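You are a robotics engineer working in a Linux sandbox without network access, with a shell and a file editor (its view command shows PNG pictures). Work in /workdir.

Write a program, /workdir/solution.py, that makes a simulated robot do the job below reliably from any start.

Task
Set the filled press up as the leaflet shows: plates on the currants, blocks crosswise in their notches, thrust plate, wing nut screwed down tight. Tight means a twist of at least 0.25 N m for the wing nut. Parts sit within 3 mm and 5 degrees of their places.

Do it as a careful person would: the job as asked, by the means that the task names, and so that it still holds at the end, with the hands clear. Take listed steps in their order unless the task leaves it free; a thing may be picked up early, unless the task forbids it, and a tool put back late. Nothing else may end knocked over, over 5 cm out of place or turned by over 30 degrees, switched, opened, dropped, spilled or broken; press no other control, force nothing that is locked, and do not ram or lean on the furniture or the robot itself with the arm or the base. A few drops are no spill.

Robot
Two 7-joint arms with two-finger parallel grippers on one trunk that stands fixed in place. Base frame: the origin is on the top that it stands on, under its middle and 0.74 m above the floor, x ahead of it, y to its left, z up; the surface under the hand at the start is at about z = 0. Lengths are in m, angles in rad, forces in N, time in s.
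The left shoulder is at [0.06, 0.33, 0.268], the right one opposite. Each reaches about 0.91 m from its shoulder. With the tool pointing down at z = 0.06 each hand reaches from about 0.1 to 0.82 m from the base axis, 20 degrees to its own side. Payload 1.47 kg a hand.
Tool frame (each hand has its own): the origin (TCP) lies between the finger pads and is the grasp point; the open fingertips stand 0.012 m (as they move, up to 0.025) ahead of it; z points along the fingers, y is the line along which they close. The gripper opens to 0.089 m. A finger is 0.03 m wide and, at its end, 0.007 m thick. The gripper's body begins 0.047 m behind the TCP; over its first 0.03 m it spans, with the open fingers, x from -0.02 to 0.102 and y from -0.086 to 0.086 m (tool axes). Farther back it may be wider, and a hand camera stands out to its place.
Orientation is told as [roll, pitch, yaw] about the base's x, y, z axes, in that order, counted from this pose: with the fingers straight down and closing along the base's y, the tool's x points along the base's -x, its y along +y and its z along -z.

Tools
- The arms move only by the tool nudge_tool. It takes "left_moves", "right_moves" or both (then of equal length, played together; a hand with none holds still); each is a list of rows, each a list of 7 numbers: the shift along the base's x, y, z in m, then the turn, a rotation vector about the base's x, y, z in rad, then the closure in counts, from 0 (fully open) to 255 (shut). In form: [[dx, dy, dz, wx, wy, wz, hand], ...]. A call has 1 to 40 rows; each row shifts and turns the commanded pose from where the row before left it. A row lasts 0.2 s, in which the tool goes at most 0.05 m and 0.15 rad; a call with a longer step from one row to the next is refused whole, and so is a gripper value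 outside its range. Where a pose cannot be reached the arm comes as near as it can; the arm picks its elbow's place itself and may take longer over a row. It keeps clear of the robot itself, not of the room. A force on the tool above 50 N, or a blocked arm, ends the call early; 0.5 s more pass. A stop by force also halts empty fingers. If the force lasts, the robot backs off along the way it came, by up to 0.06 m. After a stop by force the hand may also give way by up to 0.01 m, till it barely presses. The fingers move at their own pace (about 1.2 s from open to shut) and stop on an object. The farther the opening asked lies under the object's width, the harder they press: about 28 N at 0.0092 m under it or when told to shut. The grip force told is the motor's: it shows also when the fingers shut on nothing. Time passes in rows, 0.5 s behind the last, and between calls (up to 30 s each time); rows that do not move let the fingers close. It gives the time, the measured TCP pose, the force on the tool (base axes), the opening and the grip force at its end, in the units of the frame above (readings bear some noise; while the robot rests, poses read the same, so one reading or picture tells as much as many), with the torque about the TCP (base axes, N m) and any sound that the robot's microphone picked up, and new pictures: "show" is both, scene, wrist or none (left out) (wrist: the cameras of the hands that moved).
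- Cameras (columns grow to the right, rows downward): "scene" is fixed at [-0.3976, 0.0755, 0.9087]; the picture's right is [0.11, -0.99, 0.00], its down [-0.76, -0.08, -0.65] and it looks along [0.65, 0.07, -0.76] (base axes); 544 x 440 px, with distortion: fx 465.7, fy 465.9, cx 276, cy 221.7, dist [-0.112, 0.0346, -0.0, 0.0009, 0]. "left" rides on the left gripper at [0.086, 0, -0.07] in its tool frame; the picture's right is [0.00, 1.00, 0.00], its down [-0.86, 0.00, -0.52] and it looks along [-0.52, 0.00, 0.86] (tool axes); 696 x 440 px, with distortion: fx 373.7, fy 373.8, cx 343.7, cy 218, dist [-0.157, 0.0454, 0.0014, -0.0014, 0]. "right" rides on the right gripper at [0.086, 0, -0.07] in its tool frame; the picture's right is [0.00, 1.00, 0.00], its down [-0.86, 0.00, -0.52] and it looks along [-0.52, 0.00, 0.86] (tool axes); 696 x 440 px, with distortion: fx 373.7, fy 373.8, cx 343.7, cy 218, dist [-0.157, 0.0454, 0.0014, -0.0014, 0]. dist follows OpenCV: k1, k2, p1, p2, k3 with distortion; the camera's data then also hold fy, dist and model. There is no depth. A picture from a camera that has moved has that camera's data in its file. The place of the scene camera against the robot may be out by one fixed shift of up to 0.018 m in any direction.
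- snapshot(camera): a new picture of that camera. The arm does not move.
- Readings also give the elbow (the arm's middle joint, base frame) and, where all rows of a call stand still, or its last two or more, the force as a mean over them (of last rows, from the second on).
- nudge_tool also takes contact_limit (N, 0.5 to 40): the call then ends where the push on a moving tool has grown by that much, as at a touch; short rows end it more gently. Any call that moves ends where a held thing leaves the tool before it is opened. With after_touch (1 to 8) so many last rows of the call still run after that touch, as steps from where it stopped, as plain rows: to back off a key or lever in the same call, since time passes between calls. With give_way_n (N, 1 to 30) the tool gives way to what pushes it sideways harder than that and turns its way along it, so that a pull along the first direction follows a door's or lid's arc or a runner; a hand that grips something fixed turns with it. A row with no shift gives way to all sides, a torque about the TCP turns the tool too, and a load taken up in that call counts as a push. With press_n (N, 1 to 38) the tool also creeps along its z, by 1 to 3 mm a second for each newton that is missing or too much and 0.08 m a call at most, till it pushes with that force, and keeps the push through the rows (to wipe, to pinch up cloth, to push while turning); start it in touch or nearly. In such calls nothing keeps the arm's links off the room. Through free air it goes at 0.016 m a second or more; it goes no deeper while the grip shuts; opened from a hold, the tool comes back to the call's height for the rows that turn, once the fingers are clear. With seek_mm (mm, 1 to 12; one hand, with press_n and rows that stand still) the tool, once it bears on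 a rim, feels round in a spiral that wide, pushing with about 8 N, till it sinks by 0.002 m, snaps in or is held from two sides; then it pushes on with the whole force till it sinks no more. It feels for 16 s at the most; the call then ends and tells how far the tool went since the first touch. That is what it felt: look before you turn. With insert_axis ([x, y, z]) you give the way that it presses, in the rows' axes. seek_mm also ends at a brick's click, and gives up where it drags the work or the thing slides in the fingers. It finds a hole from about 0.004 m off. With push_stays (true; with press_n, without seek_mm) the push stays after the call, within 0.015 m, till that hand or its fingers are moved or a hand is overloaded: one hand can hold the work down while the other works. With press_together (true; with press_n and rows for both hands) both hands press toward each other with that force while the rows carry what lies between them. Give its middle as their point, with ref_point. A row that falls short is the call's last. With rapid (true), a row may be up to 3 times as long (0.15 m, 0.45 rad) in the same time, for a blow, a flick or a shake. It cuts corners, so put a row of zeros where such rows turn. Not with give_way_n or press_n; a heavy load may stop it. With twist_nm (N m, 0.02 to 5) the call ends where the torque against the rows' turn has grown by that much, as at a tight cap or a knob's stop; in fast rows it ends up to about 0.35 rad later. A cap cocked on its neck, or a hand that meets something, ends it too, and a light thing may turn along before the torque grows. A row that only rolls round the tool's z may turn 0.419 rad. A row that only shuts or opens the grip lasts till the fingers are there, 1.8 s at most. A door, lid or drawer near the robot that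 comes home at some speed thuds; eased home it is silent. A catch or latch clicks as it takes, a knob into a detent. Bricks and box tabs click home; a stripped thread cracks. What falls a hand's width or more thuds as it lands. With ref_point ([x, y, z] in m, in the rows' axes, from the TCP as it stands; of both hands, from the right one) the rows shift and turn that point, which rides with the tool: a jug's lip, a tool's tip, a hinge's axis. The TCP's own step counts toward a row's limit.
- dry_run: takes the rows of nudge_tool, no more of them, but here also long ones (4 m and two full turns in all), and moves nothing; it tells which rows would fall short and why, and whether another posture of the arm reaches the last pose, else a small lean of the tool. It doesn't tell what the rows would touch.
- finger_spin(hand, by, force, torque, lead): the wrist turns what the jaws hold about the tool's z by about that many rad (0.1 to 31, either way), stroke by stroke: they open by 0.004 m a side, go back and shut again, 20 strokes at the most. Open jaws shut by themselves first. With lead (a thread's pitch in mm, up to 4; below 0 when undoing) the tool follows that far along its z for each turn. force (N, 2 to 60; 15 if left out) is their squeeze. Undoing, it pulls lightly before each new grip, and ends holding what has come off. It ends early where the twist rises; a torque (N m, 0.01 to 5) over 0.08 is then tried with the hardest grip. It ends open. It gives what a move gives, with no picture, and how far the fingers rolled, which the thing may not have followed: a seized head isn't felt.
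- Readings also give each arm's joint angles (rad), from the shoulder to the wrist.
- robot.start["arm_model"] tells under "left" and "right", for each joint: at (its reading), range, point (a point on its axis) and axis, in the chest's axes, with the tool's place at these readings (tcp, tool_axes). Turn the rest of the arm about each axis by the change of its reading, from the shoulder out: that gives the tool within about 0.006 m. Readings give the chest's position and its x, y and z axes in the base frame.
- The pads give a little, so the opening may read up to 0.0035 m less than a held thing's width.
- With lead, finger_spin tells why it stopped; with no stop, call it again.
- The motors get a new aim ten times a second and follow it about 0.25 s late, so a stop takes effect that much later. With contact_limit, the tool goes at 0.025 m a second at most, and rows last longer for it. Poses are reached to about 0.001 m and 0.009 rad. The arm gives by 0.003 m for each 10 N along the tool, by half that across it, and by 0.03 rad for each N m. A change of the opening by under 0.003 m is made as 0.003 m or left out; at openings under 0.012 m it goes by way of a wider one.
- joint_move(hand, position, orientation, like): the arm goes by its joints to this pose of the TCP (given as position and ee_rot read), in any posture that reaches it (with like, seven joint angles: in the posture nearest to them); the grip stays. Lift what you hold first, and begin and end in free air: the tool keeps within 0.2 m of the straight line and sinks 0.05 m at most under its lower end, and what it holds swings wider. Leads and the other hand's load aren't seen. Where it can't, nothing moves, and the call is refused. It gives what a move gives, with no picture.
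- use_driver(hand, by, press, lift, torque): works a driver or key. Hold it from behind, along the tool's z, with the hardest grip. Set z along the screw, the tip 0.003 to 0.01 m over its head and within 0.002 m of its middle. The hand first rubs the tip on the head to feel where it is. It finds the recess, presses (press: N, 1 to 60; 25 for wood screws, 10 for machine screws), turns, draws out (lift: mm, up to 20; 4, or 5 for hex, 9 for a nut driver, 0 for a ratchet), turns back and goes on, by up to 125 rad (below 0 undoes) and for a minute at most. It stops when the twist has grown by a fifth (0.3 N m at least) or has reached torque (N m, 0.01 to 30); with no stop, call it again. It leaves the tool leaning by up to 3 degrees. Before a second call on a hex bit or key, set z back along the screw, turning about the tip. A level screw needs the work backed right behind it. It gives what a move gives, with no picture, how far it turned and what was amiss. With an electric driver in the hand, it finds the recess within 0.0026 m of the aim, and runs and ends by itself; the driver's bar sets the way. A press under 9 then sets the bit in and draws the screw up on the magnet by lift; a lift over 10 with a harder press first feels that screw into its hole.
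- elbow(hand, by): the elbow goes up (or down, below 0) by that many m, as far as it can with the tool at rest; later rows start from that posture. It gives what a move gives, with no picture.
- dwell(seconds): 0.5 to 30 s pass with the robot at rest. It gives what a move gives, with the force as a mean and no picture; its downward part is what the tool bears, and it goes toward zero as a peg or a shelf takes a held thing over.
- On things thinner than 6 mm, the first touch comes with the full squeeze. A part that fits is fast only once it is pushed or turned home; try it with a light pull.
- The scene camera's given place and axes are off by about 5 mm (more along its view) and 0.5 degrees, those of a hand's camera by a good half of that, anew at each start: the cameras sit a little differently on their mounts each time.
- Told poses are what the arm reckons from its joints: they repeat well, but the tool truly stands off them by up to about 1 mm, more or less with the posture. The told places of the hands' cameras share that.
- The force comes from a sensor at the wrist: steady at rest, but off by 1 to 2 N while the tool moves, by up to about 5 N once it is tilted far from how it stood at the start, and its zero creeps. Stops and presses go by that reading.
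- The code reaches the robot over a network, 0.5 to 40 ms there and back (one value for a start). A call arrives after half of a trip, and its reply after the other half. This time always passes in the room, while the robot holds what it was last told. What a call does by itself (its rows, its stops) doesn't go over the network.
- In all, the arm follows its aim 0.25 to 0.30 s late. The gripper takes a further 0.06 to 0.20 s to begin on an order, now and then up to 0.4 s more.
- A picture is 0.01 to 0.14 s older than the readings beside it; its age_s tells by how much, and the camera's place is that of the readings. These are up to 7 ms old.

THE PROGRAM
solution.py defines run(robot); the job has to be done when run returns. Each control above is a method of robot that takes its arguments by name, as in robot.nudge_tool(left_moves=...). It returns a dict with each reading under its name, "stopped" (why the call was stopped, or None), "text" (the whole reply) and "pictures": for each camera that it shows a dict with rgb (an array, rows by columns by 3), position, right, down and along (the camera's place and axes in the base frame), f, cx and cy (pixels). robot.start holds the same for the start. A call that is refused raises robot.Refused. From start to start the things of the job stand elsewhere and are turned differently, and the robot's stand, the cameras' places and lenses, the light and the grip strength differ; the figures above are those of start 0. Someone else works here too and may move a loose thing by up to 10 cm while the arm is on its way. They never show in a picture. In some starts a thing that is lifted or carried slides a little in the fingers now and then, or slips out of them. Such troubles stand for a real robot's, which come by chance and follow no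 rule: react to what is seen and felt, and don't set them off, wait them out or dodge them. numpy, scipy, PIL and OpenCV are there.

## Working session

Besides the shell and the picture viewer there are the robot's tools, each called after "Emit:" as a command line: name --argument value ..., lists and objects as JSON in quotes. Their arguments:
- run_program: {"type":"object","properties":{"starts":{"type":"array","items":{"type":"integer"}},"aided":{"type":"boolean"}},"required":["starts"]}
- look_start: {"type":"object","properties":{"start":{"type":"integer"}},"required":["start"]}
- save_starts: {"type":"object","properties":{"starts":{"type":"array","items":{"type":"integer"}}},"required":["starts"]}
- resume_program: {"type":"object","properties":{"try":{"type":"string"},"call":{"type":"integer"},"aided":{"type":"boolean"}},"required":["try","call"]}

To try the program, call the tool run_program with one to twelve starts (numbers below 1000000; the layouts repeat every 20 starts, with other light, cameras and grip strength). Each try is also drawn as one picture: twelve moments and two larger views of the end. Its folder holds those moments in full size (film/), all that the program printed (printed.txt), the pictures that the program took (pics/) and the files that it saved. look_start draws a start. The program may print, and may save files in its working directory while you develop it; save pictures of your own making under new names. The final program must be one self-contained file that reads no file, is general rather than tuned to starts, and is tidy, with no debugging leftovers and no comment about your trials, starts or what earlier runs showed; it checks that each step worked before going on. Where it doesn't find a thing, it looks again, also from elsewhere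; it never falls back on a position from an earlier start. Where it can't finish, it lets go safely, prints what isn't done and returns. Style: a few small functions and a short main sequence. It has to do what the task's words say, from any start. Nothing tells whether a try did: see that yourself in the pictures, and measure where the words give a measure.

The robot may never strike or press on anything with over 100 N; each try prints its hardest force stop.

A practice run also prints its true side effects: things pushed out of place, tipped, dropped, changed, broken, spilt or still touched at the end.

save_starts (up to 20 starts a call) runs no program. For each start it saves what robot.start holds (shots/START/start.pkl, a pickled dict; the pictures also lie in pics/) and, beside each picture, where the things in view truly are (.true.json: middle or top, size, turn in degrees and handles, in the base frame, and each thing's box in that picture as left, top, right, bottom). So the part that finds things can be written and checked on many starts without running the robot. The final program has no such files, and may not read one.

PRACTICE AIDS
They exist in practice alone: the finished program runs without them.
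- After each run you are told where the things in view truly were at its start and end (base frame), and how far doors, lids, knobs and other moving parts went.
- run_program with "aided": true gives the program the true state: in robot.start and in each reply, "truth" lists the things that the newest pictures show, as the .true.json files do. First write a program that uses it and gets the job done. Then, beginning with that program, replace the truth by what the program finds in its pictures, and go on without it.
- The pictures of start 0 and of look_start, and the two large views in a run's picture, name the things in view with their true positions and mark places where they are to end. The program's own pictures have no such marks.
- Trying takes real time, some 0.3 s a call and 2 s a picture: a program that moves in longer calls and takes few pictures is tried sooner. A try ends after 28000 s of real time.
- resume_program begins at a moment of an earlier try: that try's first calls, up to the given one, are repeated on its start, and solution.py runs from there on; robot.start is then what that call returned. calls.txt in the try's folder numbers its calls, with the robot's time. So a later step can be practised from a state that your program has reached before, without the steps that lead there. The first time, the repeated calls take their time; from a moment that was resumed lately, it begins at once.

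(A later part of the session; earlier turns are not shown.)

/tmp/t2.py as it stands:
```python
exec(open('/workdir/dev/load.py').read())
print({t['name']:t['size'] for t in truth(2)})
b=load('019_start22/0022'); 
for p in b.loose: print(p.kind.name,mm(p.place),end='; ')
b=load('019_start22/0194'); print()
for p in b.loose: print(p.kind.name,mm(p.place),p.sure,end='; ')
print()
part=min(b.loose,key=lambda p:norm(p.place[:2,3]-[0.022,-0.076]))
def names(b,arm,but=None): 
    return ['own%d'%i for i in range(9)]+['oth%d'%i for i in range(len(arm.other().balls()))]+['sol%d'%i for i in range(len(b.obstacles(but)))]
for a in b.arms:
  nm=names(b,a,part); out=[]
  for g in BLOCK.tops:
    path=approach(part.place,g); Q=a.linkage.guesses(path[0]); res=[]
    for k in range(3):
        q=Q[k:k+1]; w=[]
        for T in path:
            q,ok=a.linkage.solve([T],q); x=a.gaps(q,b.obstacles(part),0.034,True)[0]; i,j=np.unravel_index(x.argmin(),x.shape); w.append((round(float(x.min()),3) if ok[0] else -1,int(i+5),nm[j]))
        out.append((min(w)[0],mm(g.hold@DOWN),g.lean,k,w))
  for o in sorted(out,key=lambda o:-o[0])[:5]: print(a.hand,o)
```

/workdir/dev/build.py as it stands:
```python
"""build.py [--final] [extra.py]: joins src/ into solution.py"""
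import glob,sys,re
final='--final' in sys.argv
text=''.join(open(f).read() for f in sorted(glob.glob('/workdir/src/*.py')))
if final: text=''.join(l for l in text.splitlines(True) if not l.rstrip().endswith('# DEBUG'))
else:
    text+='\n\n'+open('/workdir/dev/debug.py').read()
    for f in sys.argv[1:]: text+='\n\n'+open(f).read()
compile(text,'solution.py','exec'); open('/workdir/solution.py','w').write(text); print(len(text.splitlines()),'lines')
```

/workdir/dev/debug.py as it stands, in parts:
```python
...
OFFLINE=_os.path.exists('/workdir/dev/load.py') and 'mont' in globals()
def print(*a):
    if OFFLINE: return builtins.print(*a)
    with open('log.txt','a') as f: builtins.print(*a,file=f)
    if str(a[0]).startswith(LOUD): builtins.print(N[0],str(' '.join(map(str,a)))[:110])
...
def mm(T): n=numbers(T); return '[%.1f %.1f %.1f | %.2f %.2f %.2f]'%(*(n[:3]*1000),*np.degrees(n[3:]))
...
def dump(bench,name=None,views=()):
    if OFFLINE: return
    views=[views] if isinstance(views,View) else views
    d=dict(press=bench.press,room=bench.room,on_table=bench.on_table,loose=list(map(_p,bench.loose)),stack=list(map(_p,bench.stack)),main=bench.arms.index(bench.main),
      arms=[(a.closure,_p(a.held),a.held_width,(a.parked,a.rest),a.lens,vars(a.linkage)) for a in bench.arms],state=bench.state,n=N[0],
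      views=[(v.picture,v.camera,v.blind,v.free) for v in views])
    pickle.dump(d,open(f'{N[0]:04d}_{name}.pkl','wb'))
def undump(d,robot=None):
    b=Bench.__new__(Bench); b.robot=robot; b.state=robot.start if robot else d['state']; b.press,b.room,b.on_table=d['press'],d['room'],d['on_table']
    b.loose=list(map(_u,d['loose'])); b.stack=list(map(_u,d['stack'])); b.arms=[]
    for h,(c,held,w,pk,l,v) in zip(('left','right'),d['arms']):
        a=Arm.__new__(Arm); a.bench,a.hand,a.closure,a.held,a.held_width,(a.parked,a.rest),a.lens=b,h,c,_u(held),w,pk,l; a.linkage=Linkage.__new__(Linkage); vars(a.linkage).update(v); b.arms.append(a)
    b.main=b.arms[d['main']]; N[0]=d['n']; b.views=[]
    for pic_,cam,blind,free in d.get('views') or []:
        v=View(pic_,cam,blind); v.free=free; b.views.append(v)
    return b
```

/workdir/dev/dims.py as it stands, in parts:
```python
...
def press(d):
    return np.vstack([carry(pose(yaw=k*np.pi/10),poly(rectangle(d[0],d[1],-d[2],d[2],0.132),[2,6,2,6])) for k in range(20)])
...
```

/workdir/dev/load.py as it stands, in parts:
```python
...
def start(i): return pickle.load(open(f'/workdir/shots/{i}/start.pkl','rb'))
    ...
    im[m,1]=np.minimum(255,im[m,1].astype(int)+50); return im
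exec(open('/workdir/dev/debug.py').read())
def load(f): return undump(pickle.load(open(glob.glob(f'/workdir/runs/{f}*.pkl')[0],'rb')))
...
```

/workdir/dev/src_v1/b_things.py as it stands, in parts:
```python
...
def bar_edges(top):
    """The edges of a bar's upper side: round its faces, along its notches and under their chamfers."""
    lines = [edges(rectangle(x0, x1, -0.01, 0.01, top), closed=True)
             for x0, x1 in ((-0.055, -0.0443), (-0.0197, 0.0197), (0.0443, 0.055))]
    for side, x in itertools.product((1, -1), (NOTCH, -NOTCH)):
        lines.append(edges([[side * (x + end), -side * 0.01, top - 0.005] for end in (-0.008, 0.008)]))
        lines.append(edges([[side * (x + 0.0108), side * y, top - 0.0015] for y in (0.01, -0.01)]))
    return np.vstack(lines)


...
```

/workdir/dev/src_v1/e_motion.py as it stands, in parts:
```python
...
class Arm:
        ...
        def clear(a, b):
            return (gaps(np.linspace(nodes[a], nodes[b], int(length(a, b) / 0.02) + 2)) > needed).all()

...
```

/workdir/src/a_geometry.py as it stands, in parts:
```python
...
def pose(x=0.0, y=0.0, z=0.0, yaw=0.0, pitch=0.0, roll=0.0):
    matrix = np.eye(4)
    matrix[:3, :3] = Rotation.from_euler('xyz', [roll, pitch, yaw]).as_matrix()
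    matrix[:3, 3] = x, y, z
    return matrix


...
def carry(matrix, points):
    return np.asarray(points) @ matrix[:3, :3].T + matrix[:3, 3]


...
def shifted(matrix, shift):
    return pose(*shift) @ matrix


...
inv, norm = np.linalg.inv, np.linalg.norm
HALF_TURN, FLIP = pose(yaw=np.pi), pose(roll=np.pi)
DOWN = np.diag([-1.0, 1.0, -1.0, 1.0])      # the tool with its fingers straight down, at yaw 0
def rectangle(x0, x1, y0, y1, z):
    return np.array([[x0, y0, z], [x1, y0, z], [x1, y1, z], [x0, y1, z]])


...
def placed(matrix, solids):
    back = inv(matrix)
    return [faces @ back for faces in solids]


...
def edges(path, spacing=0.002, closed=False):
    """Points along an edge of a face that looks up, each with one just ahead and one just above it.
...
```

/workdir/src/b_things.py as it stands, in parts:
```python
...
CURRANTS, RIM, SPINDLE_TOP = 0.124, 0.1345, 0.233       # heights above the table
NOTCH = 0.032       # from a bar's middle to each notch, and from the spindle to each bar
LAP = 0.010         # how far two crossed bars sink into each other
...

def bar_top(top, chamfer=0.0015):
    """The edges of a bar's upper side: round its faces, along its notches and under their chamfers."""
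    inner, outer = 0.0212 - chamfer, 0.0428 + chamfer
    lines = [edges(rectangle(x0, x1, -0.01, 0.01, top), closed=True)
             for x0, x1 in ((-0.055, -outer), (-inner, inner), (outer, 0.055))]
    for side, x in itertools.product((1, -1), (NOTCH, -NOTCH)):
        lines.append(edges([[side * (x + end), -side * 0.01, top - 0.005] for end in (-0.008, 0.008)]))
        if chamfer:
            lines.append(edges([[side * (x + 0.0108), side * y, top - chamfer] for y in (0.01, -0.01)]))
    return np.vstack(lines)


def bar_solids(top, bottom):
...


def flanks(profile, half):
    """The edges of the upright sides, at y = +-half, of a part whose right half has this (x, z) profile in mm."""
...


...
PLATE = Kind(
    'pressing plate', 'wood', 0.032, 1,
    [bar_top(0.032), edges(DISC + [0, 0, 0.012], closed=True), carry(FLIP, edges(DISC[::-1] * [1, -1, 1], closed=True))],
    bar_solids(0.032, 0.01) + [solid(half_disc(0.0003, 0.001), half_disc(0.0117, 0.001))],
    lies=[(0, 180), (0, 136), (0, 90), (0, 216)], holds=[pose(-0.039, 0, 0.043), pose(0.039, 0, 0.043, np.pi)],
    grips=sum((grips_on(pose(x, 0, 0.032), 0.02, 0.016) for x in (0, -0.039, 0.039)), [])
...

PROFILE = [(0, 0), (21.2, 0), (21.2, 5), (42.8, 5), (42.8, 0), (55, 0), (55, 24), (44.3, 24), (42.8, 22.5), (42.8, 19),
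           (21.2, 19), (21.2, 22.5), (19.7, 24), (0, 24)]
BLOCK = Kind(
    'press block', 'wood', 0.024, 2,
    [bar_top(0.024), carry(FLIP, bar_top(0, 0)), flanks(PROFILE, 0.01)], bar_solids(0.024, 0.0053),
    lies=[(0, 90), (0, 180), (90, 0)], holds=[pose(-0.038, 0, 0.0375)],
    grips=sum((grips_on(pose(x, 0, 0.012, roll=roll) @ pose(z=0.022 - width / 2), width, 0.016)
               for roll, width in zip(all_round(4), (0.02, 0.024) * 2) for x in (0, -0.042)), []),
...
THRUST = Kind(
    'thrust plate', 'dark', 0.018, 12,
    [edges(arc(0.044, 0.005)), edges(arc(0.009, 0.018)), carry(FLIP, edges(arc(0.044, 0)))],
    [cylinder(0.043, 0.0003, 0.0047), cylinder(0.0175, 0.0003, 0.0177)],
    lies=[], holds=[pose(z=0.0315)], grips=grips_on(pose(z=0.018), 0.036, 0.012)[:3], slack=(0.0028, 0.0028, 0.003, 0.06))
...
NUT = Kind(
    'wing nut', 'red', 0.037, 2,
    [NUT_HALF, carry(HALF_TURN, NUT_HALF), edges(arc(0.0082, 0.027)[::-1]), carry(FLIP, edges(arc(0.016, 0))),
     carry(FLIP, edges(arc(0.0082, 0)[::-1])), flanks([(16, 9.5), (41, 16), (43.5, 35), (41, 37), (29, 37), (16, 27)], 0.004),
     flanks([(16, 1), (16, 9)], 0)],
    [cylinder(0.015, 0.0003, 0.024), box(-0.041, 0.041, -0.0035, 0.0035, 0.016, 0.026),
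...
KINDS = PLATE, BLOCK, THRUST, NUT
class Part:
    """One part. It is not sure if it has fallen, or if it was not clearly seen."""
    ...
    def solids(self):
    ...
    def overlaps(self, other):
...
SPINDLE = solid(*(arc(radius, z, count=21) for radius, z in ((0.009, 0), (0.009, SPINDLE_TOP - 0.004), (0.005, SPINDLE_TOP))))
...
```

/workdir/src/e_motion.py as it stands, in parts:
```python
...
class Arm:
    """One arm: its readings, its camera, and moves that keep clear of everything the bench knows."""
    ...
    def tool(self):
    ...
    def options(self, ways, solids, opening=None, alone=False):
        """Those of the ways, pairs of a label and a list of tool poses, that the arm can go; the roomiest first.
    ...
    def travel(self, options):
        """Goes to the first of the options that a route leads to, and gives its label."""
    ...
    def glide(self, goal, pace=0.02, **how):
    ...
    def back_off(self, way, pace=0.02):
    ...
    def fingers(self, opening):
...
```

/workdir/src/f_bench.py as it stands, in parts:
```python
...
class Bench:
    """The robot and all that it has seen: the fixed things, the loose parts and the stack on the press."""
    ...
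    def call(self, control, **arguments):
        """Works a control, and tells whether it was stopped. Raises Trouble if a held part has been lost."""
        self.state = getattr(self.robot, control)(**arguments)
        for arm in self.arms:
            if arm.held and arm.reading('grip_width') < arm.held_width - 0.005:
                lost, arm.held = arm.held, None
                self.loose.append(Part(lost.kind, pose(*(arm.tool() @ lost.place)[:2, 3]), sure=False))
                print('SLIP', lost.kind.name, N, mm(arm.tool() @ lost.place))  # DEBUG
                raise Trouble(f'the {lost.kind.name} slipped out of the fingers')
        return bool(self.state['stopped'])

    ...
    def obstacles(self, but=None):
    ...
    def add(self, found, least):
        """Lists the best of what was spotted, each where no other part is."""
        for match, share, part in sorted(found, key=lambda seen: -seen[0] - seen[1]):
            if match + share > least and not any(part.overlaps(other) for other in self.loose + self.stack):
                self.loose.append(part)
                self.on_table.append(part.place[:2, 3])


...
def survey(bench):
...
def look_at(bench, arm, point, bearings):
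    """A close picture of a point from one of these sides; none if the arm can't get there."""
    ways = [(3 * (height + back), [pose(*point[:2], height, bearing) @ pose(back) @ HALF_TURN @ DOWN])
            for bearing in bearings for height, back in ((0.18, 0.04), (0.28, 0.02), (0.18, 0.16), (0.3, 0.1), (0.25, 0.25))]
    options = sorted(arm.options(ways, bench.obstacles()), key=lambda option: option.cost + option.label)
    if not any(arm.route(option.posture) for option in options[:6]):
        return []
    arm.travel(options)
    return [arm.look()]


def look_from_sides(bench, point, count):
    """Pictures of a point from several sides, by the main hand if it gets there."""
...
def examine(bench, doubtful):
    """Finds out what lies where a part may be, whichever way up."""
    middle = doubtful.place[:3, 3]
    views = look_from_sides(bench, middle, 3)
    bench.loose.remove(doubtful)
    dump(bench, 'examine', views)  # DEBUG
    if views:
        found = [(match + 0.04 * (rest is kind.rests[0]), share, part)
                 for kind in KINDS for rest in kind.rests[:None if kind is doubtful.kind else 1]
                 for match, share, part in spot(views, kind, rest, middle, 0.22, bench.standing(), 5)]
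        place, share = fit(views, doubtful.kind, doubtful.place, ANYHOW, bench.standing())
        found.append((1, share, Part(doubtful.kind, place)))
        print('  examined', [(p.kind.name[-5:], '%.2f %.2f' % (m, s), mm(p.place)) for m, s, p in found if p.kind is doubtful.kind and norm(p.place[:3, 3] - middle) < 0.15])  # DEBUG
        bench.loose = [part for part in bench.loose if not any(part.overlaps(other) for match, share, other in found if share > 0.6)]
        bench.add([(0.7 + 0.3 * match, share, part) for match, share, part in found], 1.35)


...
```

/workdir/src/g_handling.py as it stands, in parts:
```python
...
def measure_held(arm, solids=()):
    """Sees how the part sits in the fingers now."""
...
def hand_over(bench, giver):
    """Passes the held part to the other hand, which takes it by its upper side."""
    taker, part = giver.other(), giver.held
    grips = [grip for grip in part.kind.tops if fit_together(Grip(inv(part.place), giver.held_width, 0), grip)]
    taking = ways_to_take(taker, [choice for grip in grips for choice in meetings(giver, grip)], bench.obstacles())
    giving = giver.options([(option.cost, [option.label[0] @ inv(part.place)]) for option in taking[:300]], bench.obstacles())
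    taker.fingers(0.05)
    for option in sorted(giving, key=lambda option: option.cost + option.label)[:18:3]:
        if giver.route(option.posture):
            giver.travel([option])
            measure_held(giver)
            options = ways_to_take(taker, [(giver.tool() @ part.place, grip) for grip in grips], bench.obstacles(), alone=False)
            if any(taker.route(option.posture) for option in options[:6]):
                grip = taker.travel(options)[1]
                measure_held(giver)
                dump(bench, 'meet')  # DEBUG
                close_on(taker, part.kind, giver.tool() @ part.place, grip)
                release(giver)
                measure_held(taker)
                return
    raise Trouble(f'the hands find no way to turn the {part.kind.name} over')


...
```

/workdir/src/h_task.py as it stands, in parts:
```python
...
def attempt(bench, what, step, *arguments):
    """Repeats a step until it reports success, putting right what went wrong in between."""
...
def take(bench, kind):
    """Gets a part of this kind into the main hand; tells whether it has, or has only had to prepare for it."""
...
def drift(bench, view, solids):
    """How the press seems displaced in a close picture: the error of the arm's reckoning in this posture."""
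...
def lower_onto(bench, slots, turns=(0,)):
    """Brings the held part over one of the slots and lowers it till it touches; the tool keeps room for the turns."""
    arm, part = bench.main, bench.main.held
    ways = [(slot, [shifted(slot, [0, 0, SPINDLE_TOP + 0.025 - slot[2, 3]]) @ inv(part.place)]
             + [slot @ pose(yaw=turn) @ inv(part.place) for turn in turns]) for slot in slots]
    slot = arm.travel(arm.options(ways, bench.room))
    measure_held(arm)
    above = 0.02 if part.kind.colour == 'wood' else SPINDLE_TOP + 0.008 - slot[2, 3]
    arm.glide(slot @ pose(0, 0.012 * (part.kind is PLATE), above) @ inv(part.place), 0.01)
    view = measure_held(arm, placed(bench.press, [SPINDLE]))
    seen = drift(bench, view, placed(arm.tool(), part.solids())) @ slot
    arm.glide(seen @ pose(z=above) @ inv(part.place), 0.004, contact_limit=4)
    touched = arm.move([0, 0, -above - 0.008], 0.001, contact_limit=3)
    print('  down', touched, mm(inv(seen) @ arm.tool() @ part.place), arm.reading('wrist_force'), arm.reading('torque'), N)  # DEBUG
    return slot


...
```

```bash
cd /workdir && python3 - <<'E'
import re
p='dev/debug.py'; s=open(p).read()
s=s.replace("def print(*a):\n    if OFFLINE: return builtins.print(*a)","def print(*a,**k):\n    if OFFLINE: return builtins.print(*a,**k)")
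s=s.replace("a=Arm.__new__(Arm); ","a=Arm.__new__(Arm); a.trail=[]; ")
open(p,'w').write(s)
E
python3 /tmp/t2.py 2>&1 | cut -c1-900; df -h /workdir | tail -1
```

```text
{'pressing plate': [0.138, 0.067, 0.032], 'press block': [0.11, 0.02, 0.024], 'thrust plate': [0.088, 0.088, 0.018], 'wing nut': [0.087, 0.032, 0.036], 'juice dish': [0.072, 0.068, 0.025]}
wing nut [625.3 548.0 -0.0 | 85.18 0.00 0.00]; pressing plate [429.0 382.7 -0.0 | 134.75 0.00 0.00]; thrust plate [731.4 489.5 0.0 | -1.09 0.00 0.00]; press block [288.7 -139.5 -0.0 | -61.06 0.00 0.00]; press block [96.2 -128.3 -0.0 | -5.10 0.00 0.00]; pressing plate [1017.4 626.5 -0.0 | -44.79 0.00 0.00]; pressing plate [542.7 448.3 -0.0 | -14.51 0.00 0.00]; press block [392.4 -89.3 0.0 | 122.89 0.00 0.00]; press block [274.5 352.4 -0.0 | 64.26 0.00 0.00]; press block [219.3 169.5 0.0 | -50.95 0.00 0.00]; press block [185.3 61.5 -0.0 | 124.88 0.00 0.00]; 
thrust plate [731.4 489.5 0.0 | -1.09 0.00 0.00] True; pressing plate [1017.4 626.5 -0.0 | -44.79 0.00 0.00] True; press block [219.3 169.5 0.0 | -50.95 0.00 0.00] True; wing nut [629.0 549.6 -0.0 | 86.49 0.00 0.00] True; press block [22.4 -76.1 23.6 | 176.88 -0.22 179.65] True; press block [185.0 61.6 25.1 | 124.68 0.20 179.13] True; 
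left (-0.244, '[-42.0 0.0 35.3 | 0.00 51.57 0.00]', 0, 0, [(-0.236, 20, 'sol0'), (-0.244, 20, 'sol0'), (-0.222, 20, 'sol0')])
left (-0.244, '[-42.0 0.0 35.3 | 0.00 51.57 0.00]', 0, 1, [(-0.236, 20, 'sol0'), (-0.244, 20, 'sol0'), (-0.222, 20, 'sol0')])
left (-0.244, '[-42.0 0.0 35.3 | 0.00 51.57 0.00]', 0, 2, [(-0.236, 20, 'sol0'), (-0.244, 20, 'sol0'), (-0.222, 20, 'sol0')])
left (-0.244, '[-42.0 0.0 35.3 | 180.00 -51.57 0.00]', 0, 1, [(-0.236, 20, 'sol0'), (-0.244, 20, 'sol0'), (-0.222, 20, 'sol0')])
left (-0.245, '[42.0 -0.0 35.3 | 180.00 51.57 0.00]', 0, 0, [(-0.238, 20, 'sol0'), (-0.245, 20, 'sol0'), (-0.223, 20, 'sol0')])
right (-0.244, '[-42.0 0.0 35.3 | 0.00 51.57 0.00]', 0, 0, [(-0.236, 20, 'sol0'), (-0.244, 20, 'sol0'), (-0.222, 20, 'sol0')])
right (-0.244, '[-42.0 0.0 35.3 | 0.00 51.57 0.00]', 0, 1, [(-0.236, 20, 'sol0'), (-0.244, 20, 'sol0'), (-0.222, 20, 'sol0')])
right (-0.244, '[-42.0 0.0 35.3 | 180.00 -51.57 0.00]', 0, 1, [(-0.236, 20, 'sol0'), (-0.244, 20, 'sol0'), (-0.222, 20, 'sol0')])
right (-0.245, '[42.0 -0.0 35.3 | 180.00 51.57 0.00]', 0, 0, [(-0.238, 20, 'sol0'), (-0.245, 20, 'sol0'), (-0.223, 20, 'sol0')])
right (-0.245, '[42.0 -0.0 35.3 | 180.00 51.57 0.00]', 0, 2, [(-0.238, 20, 'sol0'), (-0.245, 20, 'sol0'), (-0.224, 20, 'sol0')])
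/dev/vda        252G  2.3G   79G   3% /
```

```bash
cd /workdir && python3 - <<'E'
def sub(p,a,b):
    s=open(p).read(); assert s.count(a)==1,(p,a,s.count(a)); open(p,'w').write(s.replace(a,b))
p='src/b_things.py'
sub(p,'''def bar_top(top, chamfer=0.0015):
    """The edges of a bar's upper side: round its faces, along its notches and under their chamfers."""
    inner, outer = 0.0212 - chamfer, 0.0428 + chamfer
    lines = [edges(rectangle(x0, x1, -0.01, 0.01, top), closed=True)
             for x0, x1 in ((-0.055, -outer), (-inner, inner), (outer, 0.055))]
''','''def bar_top(top):
    """The edges of a bar's upper side: round its faces, along its notches and under their chamfers."""
    lines = [edges(rectangle(x0, x1, -0.01, 0.01, top), closed=True)
             for x0, x1 in ((-0.055, -0.0443), (-0.0197, 0.0197), (0.0443, 0.055))]
''')
sub(p,'''        if chamfer:
            lines.append(edges([[side * (x + 0.0108), side * y, top - chamfer] for y in (0.01, -0.01)]))''','''        lines.append(edges([[side * (x + 0.0108), side * y, top - 0.0015] for y in (0.01, -0.01)]))''')
sub(p,'''PROFILE = [(0, 0), (21.2, 0), (21.2, 5), (42.8, 5), (42.8, 0), (55, 0), (55, 24), (44.3, 24), (42.8, 22.5), (42.8, 19),
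           (21.2, 19), (21.2, 22.5), (19.7, 24), (0, 24)]
''','''PROFILE = [(0, 0), (19.7, 0), (21.2, 1.5), (21.2, 5), (42.8, 5), (42.8, 1.5), (44.3, 0), (55, 0)]
''')
sub(p,'''[bar_top(0.024), carry(FLIP, bar_top(0, 0)), flanks(PROFILE, 0.01)], bar_solids(0.024, 0.0053),
    lies=[(0, 90), (0, 180), (90, 0)]''','''[bar_top(0.024), carry(FLIP, bar_top(0)), flanks(PROFILE + [(x, 24 - z) for x, z in PROFILE[::-1]], 0.01)],
    bar_solids(0.024, 0.0053), lies=[(0, 90), (90, 0)]''')
p='src/h_task.py'
sub(p,'''    ways = [(slot, [shifted(slot, [0, 0, SPINDLE_TOP + 0.025 - slot[2, 3]]) @ inv(part.place)]
             + [slot @ pose(yaw=turn) @ inv(part.place) for turn in turns]) for slot in slots]
    slot = arm.travel(arm.options(ways, bench.room))
    measure_held(arm)
    above = 0.02 if part.kind.colour == 'wood' else SPINDLE_TOP + 0.008 - slot[2, 3]
    arm.glide(slot @ pose(0, 0.012 * (part.kind is PLATE), above) @ inv(part.place), 0.01)
    view = measure_held(arm, placed(bench.press, [SPINDLE]))
    seen = drift(bench, view, placed(arm.tool(), part.solids())) @ slot
    arm.glide(seen @ pose(z=above) @ inv(part.place), 0.004, contact_limit=4)
''','''    above = 0.018 if part.kind.colour == 'wood' else SPINDLE_TOP + 0.008 - slots[0][2, 3]
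    aside = 0.012 * (part.kind is PLATE)        # clear of the spindle until the plate's cut-out is lined up with it
    ways = [(slot, [slot @ pose(0, 2 * aside, above + 0.018) @ inv(part.place)]
             + [slot @ pose(yaw=turn) @ inv(part.place) for turn in turns]) for slot in slots]
    slot = arm.travel(arm.options(ways, bench.room))
    measure_held(arm, placed(bench.press, [SPINDLE]))
    arm.glide(slot @ pose(0, aside, above) @ inv(part.place), 0.01)
    view = measure_held(arm, placed(bench.press, [SPINDLE]))
    seen = drift(bench, view, placed(arm.tool(), part.solids())) @ slot
    for _ in range(2):
        arm.glide(seen @ pose(z=above) @ inv(part.place), 0.004, contact_limit=4)
''')
p='src/g_handling.py'
sub(p,'''                grip = taker.travel(options)[1]
                measure_held(giver)
''','''                grip = taker.travel(options)[1]
                with contextlib.suppress(Trouble):
                    measure_held(giver)
''')
E
cat runs/019_start4/log.txt | cut -c1-170 | head -90; cat > /tmp/t3.py <<'E'
exec(open('/workdir/dev/load.py').read())
b=load('019_start22/0022'); print(mm(b.press),[mm(p.place) for p in b.loose if p.kind is PLATE])
print(sorted(glob.glob('/workdir/runs/019_start22/pics/*.png'))[:14])
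E
python3 /tmp/t3.py
```

```text
furniture 0.6924552 1.0812857
wall 0.6797329 [196.0 428.0 0.0 | 0.00 0.00 0.00]
press 0.95 [449.7 -40.4 -0.0 | -179.85 0.00 0.00] mount [0.4 -1.3 -1.4 | -0.11 -0.11 0.02]
survey ['block', 'block', 'block', 'block', 'block', 'block', 'g nut', 'plate', 'plate', 'plate']
TAKE pressing plate [22] 2 2
  seen True [656.6 -10.3 0.0 | -18.93 0.00 0.00] was off by [0.1 -0.6 0.0 | -0.07 0.00 0.00]
  closed False 0.0 0.02
Trying again: the pressing plate was not between the fingers.
  examined [('plate', '1.01 0.87', '[645.9 56.7 -0.0 | -15.21 0.00 0.00]'), ('plate', '0.96 0.86', '[643.4 -124.0 -0.0 | 174.28 0.00 0.00]'), ('plate', '0.78 0.88', '[646
TAKE pressing plate [39] 2 2
  seen True [646.3 56.4 -0.0 | -15.15 0.00 0.00] was off by [0.4 -0.2 0.0 | 0.06 0.00 0.00]
  closed False 0.02 0.02
  held [-38.1 -0.2 -42.5 | -179.80 -0.08 -0.05] share 0.81
  held [-37.3 -0.3 -44.4 | -179.83 2.12 -0.03] share 0.88
  held [-36.0 -0.3 -46.8 | -179.76 5.16 0.07] share 0.78
  drift 0.91 [-0.4 -0.4 0.6 | 0.02 0.00 0.00]
  down True [-0.3 -0.7 -0.5 | 0.09 0.06 -0.13] [ 0.1 -0.1  0.5] [ 0.05  0.03 -0.01] [54]
  drift 0.88 [0.2 -0.1 0.6 | -0.01 0.00 0.00]
  lies [-0.2 -31.6 123.6 | -179.93 -0.01 0.05] share 0.95 [449.9 -8.9 123.6 | 0.22 -0.01 0.05]
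TAKE pressing plate [58] 1 1
  seen True [643.4 -123.9 -0.0 | 174.27 0.00 0.00] was off by [-0.0 -0.1 -0.0 | -0.01 0.00 0.00]
  closed False 0.02 0.02
  held [-38.2 -0.4 -41.7 | 0.15 -0.14 -0.44] share 0.87
  held [-38.2 -0.5 -41.8 | 0.17 -0.24 -0.53] share 0.81
  held [-38.2 -0.4 -41.8 | 0.21 -0.24 -0.52] share 0.79
  drift 0.70 [0.1 -0.3 0.5 | -0.01 0.00 0.00]
  down True [-0.0 0.7 -0.3 | -0.25 0.10 0.11] [0.3 0.2 0.4] [-0.02  0.09 -0.01] [75]
  drift 0.86 [-0.2 -0.0 0.4 | 0.01 0.00 0.00]
  lies [0.2 32.7 123.5 | -0.32 0.08 0.30] share 0.93 [449.6 -73.2 123.5 | 179.83 0.08 0.30]
TAKE press block [79] 6 4
  seen True [250.6 -3.2 -0.0 | 50.17 0.00 0.00] was off by [0.5 0.8 -0.0 | 0.08 0.00 0.00]
  closed False 0.02 0.02
  held [-37.1 -0.3 -38.8 | 0.30 -0.70 0.00] share 0.82
  held [-37.1 -0.3 -38.8 | 0.21 -0.71 0.01] share 0.70
  held [-37.1 -0.3 -38.8 | 0.22 -0.73 0.01] share 0.71
  drift 0.87 [0.1 -0.2 0.6 | 0.05 0.00 0.00]
  down True [0.1 -0.3 0.2 | 0.00 0.25 -0.10] [0.  0.1 0.9] [ 0.02  0.03 -0.01] [95]
  drift 0.86 [0.0 -0.3 0.8 | 0.04 0.00 0.00]
  lies [32.0 0.4 145.1 | 90.09 -0.26 0.17] share 0.94 [417.7 -40.9 145.1 | -89.76 -0.26 0.17]
TAKE press block [99] 5 3
  seen True [431.0 179.0 -0.0 | 110.17 0.00 0.00] was off by [0.1 -0.2 -0.0 | 0.06 0.00 0.00]
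  closed False 0.02 0.02
  held [-37.7 -0.4 -37.4 | 0.35 -0.26 0.01] share 0.81
  held [-37.7 -0.4 -37.4 | 0.38 -0.31 0.00] share 0.80
  held [-37.7 -0.4 -37.3 | 0.35 -0.19 -0.00] share 0.83
  drift 0.71 [-0.0 0.1 1.0 | -0.00 0.00 0.00]
  down True [0.1 0.0 -0.5 | -0.30 -0.19 0.17] [-0.2 -0.1  0.5] [ 0.05 -0.01 -0.01] [116]
  drift 0.75 [-0.4 0.3 0.6 | 0.00 0.00 0.00]
  lies [-31.6 0.2 145.4 | -90.32 0.34 0.31] share 0.88 [481.3 -40.6 145.4 | 89.83 0.34 0.31]
TAKE press block [120] 4 2
  seen True [225.5 145.6 0.0 | 74.79 0.00 0.00] was off by [0.6 -1.2 0.0 | -0.16 0.00 0.00]
  closed False 0.02 0.02
  held [-38.1 -0.4 -37.2 | 0.42 -0.52 0.01] share 0.82
  held [-38.3 -0.4 -37.2 | 0.46 -0.16 0.00] share 0.81
  held [-38.3 -0.4 -37.2 | 0.40 -0.10 -0.00] share 0.84
  drift 0.75 [-0.3 -0.2 0.6 | -0.00 0.00 0.00]
  down True [0.5 0.3 -0.1 | -0.12 -0.27 -0.23] [ 0.3 -0.3  0.9] [ 0.02  0.03 -0.02] [136]
  drift 0.82 [-0.3 -0.1 0.8 | 0.01 0.00 0.00]
  lies [0.3 -31.5 159.3 | -0.14 -0.07 -0.10] share 0.95 [449.4 -9.0 159.3 | -179.99 -0.07 -0.10]
TAKE press block [140] 3 1
  seen True [221.7 -281.5 -0.0 | -36.59 0.00 0.00] was off by [-2.0 -2.5 -0.0 | 0.22 0.00 0.00]
  closed False 0.02 0.02
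  held [-38.3 -0.2 -37.1 | 0.11 -0.26 0.00] share 0.73
  held [-38.3 -0.3 -37.0 | 0.12 -0.27 0.00] share 0.80
  held [-38.5 -0.3 -36.8 | 0.15 -0.11 -0.01] share 0.80
  drift 0.68 [0.2 0.5 0.3 | -0.03 0.00 0.00]
  down True [0.4 -0.0 0.3 | 0.14 -0.11 -0.12] [0.1 0.3 1. ] [ 0.02  0.03 -0.01] [156]
  drift 0.82 [0.2 0.2 0.8 | -0.03 0.00 0.00]
  lies [-0.0 32.2 159.6 | -179.81 0.34 -0.17] share 0.84 [449.8 -72.6 159.6 | 0.34 0.34 -0.17]
TAKE press block [160] 2 0
BRING left press block  [129.4 30.9 0.0 | -167.99 0.00 0.00] [160]
  seen True [130.0 31.4 0.0 | -168.15 0.00 0.00] was off by [-0.6 -0.4 0.0 | -0.15 0.00 0.00]
  closed False 0.02 0.02
  held [-21.5 -0.2 -52.1 | 0.14 -26.51 -0.03] share 0.81
  held [-21.5 -0.3 -52.2 | 0.06 -26.34 0.03] share 0.65
  put aside [239.4 -40.6 0.2 | 59.85 -0.42 0.46] 0.82
TAKE press block [178] 2 1
  seen True [239.1 -40.5 0.2 | 59.78 -0.42 0.46] was off by [-0.1 0.3 -0.0 | -0.08 0.00 0.00]
  closed False 0.02 0.02
  held [-38.3 -0.2 -38.4 | 0.21 0.54 -0.00] share 0.82
  held [-38.2 -0.3 -38.5 | 0.26 0.43 -0.00] share 0.78
  held [-37.2 -0.2 -41.0 | 0.27 -2.58 -0.02] share 0.70
  drift 0.81 [-0.2 0.0 1.0 | 0.03 0.00 0.00]
  down True [0.1 -0.4 -0.5 | 0.15 -0.17 0.17] [0.3 0.4 1.5] [-0.06  0.06 -0.02] [193]
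  drift 0.78 [-0.1 -0.2 0.6 | -0.04 0.00 0.00]
  lies [31.7 0.4 173.0 | -89.79 0.14 0.61] share 0.83 [418.0 -40.9 173.0 | 90.36 0.14 0.61]
TAKE press block [197] 1 0
BRING left press block  [102.1 -196.5 -0.0 | 124.29 0.00 0.00] [197]
  seen True [97.9 -196.9 0.0 | 124.72 0.00 0.00] was off by [2.1 3.7 0.0 | 0.43 0.00 0.00]
  closed False 0.02 0.02
[417.0 218.4 0.0 | -135.15 0.00 0.00] ['[429.0 382.7 -0.0 | 134.75 0.00 0.00]', '[1017.4 626.5 -0.0 | -44.79 0.00 0.00]', '[542.7 448.3 -0.0 | -14.51 0.00 0.00]']
['/workdir/runs/019_start22/pics/000_left.png', '/workdir/runs/019_start22/pics/000_right.png', '/workdir/runs/019_start22/pics/000_scene.png', '/workdir/runs/019_start22/pics/002_left.png', '/workdir/runs/019_start22/pics/005_right.png', '/workdir/runs/019_start22/pics/007_left.png', '/workdir/runs/019_start22/pics/010_right.png', '/workdir/runs/019_start22/pics/016_left.png', '/workdir/runs/019_start22/pics/018_left.png', '/workdir/runs/019_start22/pics/021_left.png', '/workdir/runs/019_start22/pics/023_left.png', '/workdir/runs/019_start22/pics/026_left.png', '/workdir/runs/019_start22/pics/028_left.png', '/workdir/runs/019_start22/pics/034_left.png']
```

```bash
cd /workdir && python3 - <<'E'
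def sub(p,a,b):
    s=open(p).read(); assert s.count(a)==1,(p,a,s.count(a)); open(p,'w').write(s.replace(a,b))
p='src/f_bench.py'
sub(p,'''                self.loose.append(Part(lost.kind, pose(*(arm.tool() @ lost.place)[:2, 3]), sure=False))
''','''                x, y = (arm.tool() @ lost.place)[:2, 3]
                self.loose.append(Part(lost.kind, pose(x, y, RIM * (norm(self.press[:2, 3] - [x, y]) < 0.11)), sure=False))
''')
sub(p,'''            if match + share > least and not any(part.overlaps(other) for other in self.loose + self.stack):
''','''            near = min(norm(part.place[:3, 3] - arm.linkage.shoulder) for arm in self.arms) < 0.95
            if near and match + share > least and not any(part.overlaps(other) for other in self.loose + self.stack):
''')
sub(p,'''[pose(*point[:2], height, bearing) @ pose(back) @ HALF_TURN @ DOWN])''','''[pose(*point, bearing) @ pose(back, 0, height) @ HALF_TURN @ DOWN])''')
sub(p,'''    views = look_from_sides(bench, middle, 3)
''','''    views = look_from_sides(bench, middle, 4)
''')
E
cat > dev/drops.py <<'E'
import random,zlib
_c0=Bench.call; TRUTH={}
def _c1(self,control,**a):
    if N[0]>LIMIT[0]: raise SystemExit('too many calls')
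    try: return _c0(self,control,**a)
    finally:
        if self.state.get('truth'): SEEN.append(self.state['truth'])
Bench.call=_c1; SEEN=[]; LIMIT=[420]
def drop(bench,kind,lo,hi,z):
    arm=bench.main
    def step(bench):
        if not take(bench,kind): return False
        a=random.uniform(0,6.28); r=random.uniform(lo,hi)
        ways=[(None,[bench.press@pose(r*np.cos(a+d),r*np.sin(a+d),z+up,yaw)@inv(arm.held.place)]) for yaw in [random.uniform(0,6.28) for _ in range(6)] for d in (0,1,2) for up in (0,0.02)]
        arm.travel(arm.options(ways,bench.obstacles()))
        at=arm.tool()@arm.held.place; arm.held=None; arm.fingers(min(0.089,arm.held_width+0.014)); arm.back_off(0.05)
        x,y=at[:2,3]; point=np.array([x,y,RIM*(norm(bench.press[:2,3]-[x,y])<0.11)])
        SEEN.clear(); views=look_from_sides(bench,point,4)
        bench.state=dict(bench.state,drop=(KINDS.index(kind),point,at,list(SEEN)))
        dump(bench,'drop',views); builtins.print('DROP',N[0],kind.name,len(views))
        return True
    attempt(bench,'drop',step)
def run(robot):
    seed=zlib.crc32(np.array(robot.start['pictures']['scene']['rgb']).tobytes()); random.seed(seed)
    bench=Bench(robot); survey(bench); stage=seed%6; builtins.print('stage',stage)
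    pair=lambda level,yaw:[bench.press @ pose(z=level, yaw=yaw + half) @ pose(y=NOTCH) for half in (0, np.pi)]
    try:
        if stage<=1:
            if stage==1: attempt(bench,'p',fill,PLATE,pair(CURRANTS,0)[:1])
            drop(bench,PLATE,0.05,0.08,0.16)
            if stage==0: drop(bench,PLATE,0.13,0.17,0.16)
            drop(bench,NUT,0.1,0.16,0.24); drop(bench,THRUST,0.1,0.16,0.24); drop(bench,BLOCK,0.1,0.15,0.17); drop(bench,BLOCK,0.1,0.15,0.17)
        else:
            attempt(bench,'p',fill,PLATE,pair(CURRANTS,0)); level=CURRANTS+0.032
            if stage>=3: attempt(bench,'b',fill,BLOCK,pair(level-LAP,np.pi/2)); level+=0.014
            if stage>=5: attempt(bench,'b',fill,BLOCK,pair(level-LAP,np.pi)); level+=0.014
            drop(bench,BLOCK,0.03,0.06,level+0.03); drop(bench,NUT,0.0,0.04,0.255); drop(bench,THRUST,0.01,0.05,0.26)
            if stage<5: drop(bench,BLOCK,0.05,0.09,level+0.06)
    except (Trouble,SystemExit) as e: builtins.print('END',e)
E
python3 dev/build.py dev/drops.py; (nohup sh -c 'while true; do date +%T; free -m | sed -n 2p; top -bn1 | sed -n 8,12p; sleep 120; done' > /tmp/top.log 2>&1 &)
```

```text
1411 lines
```

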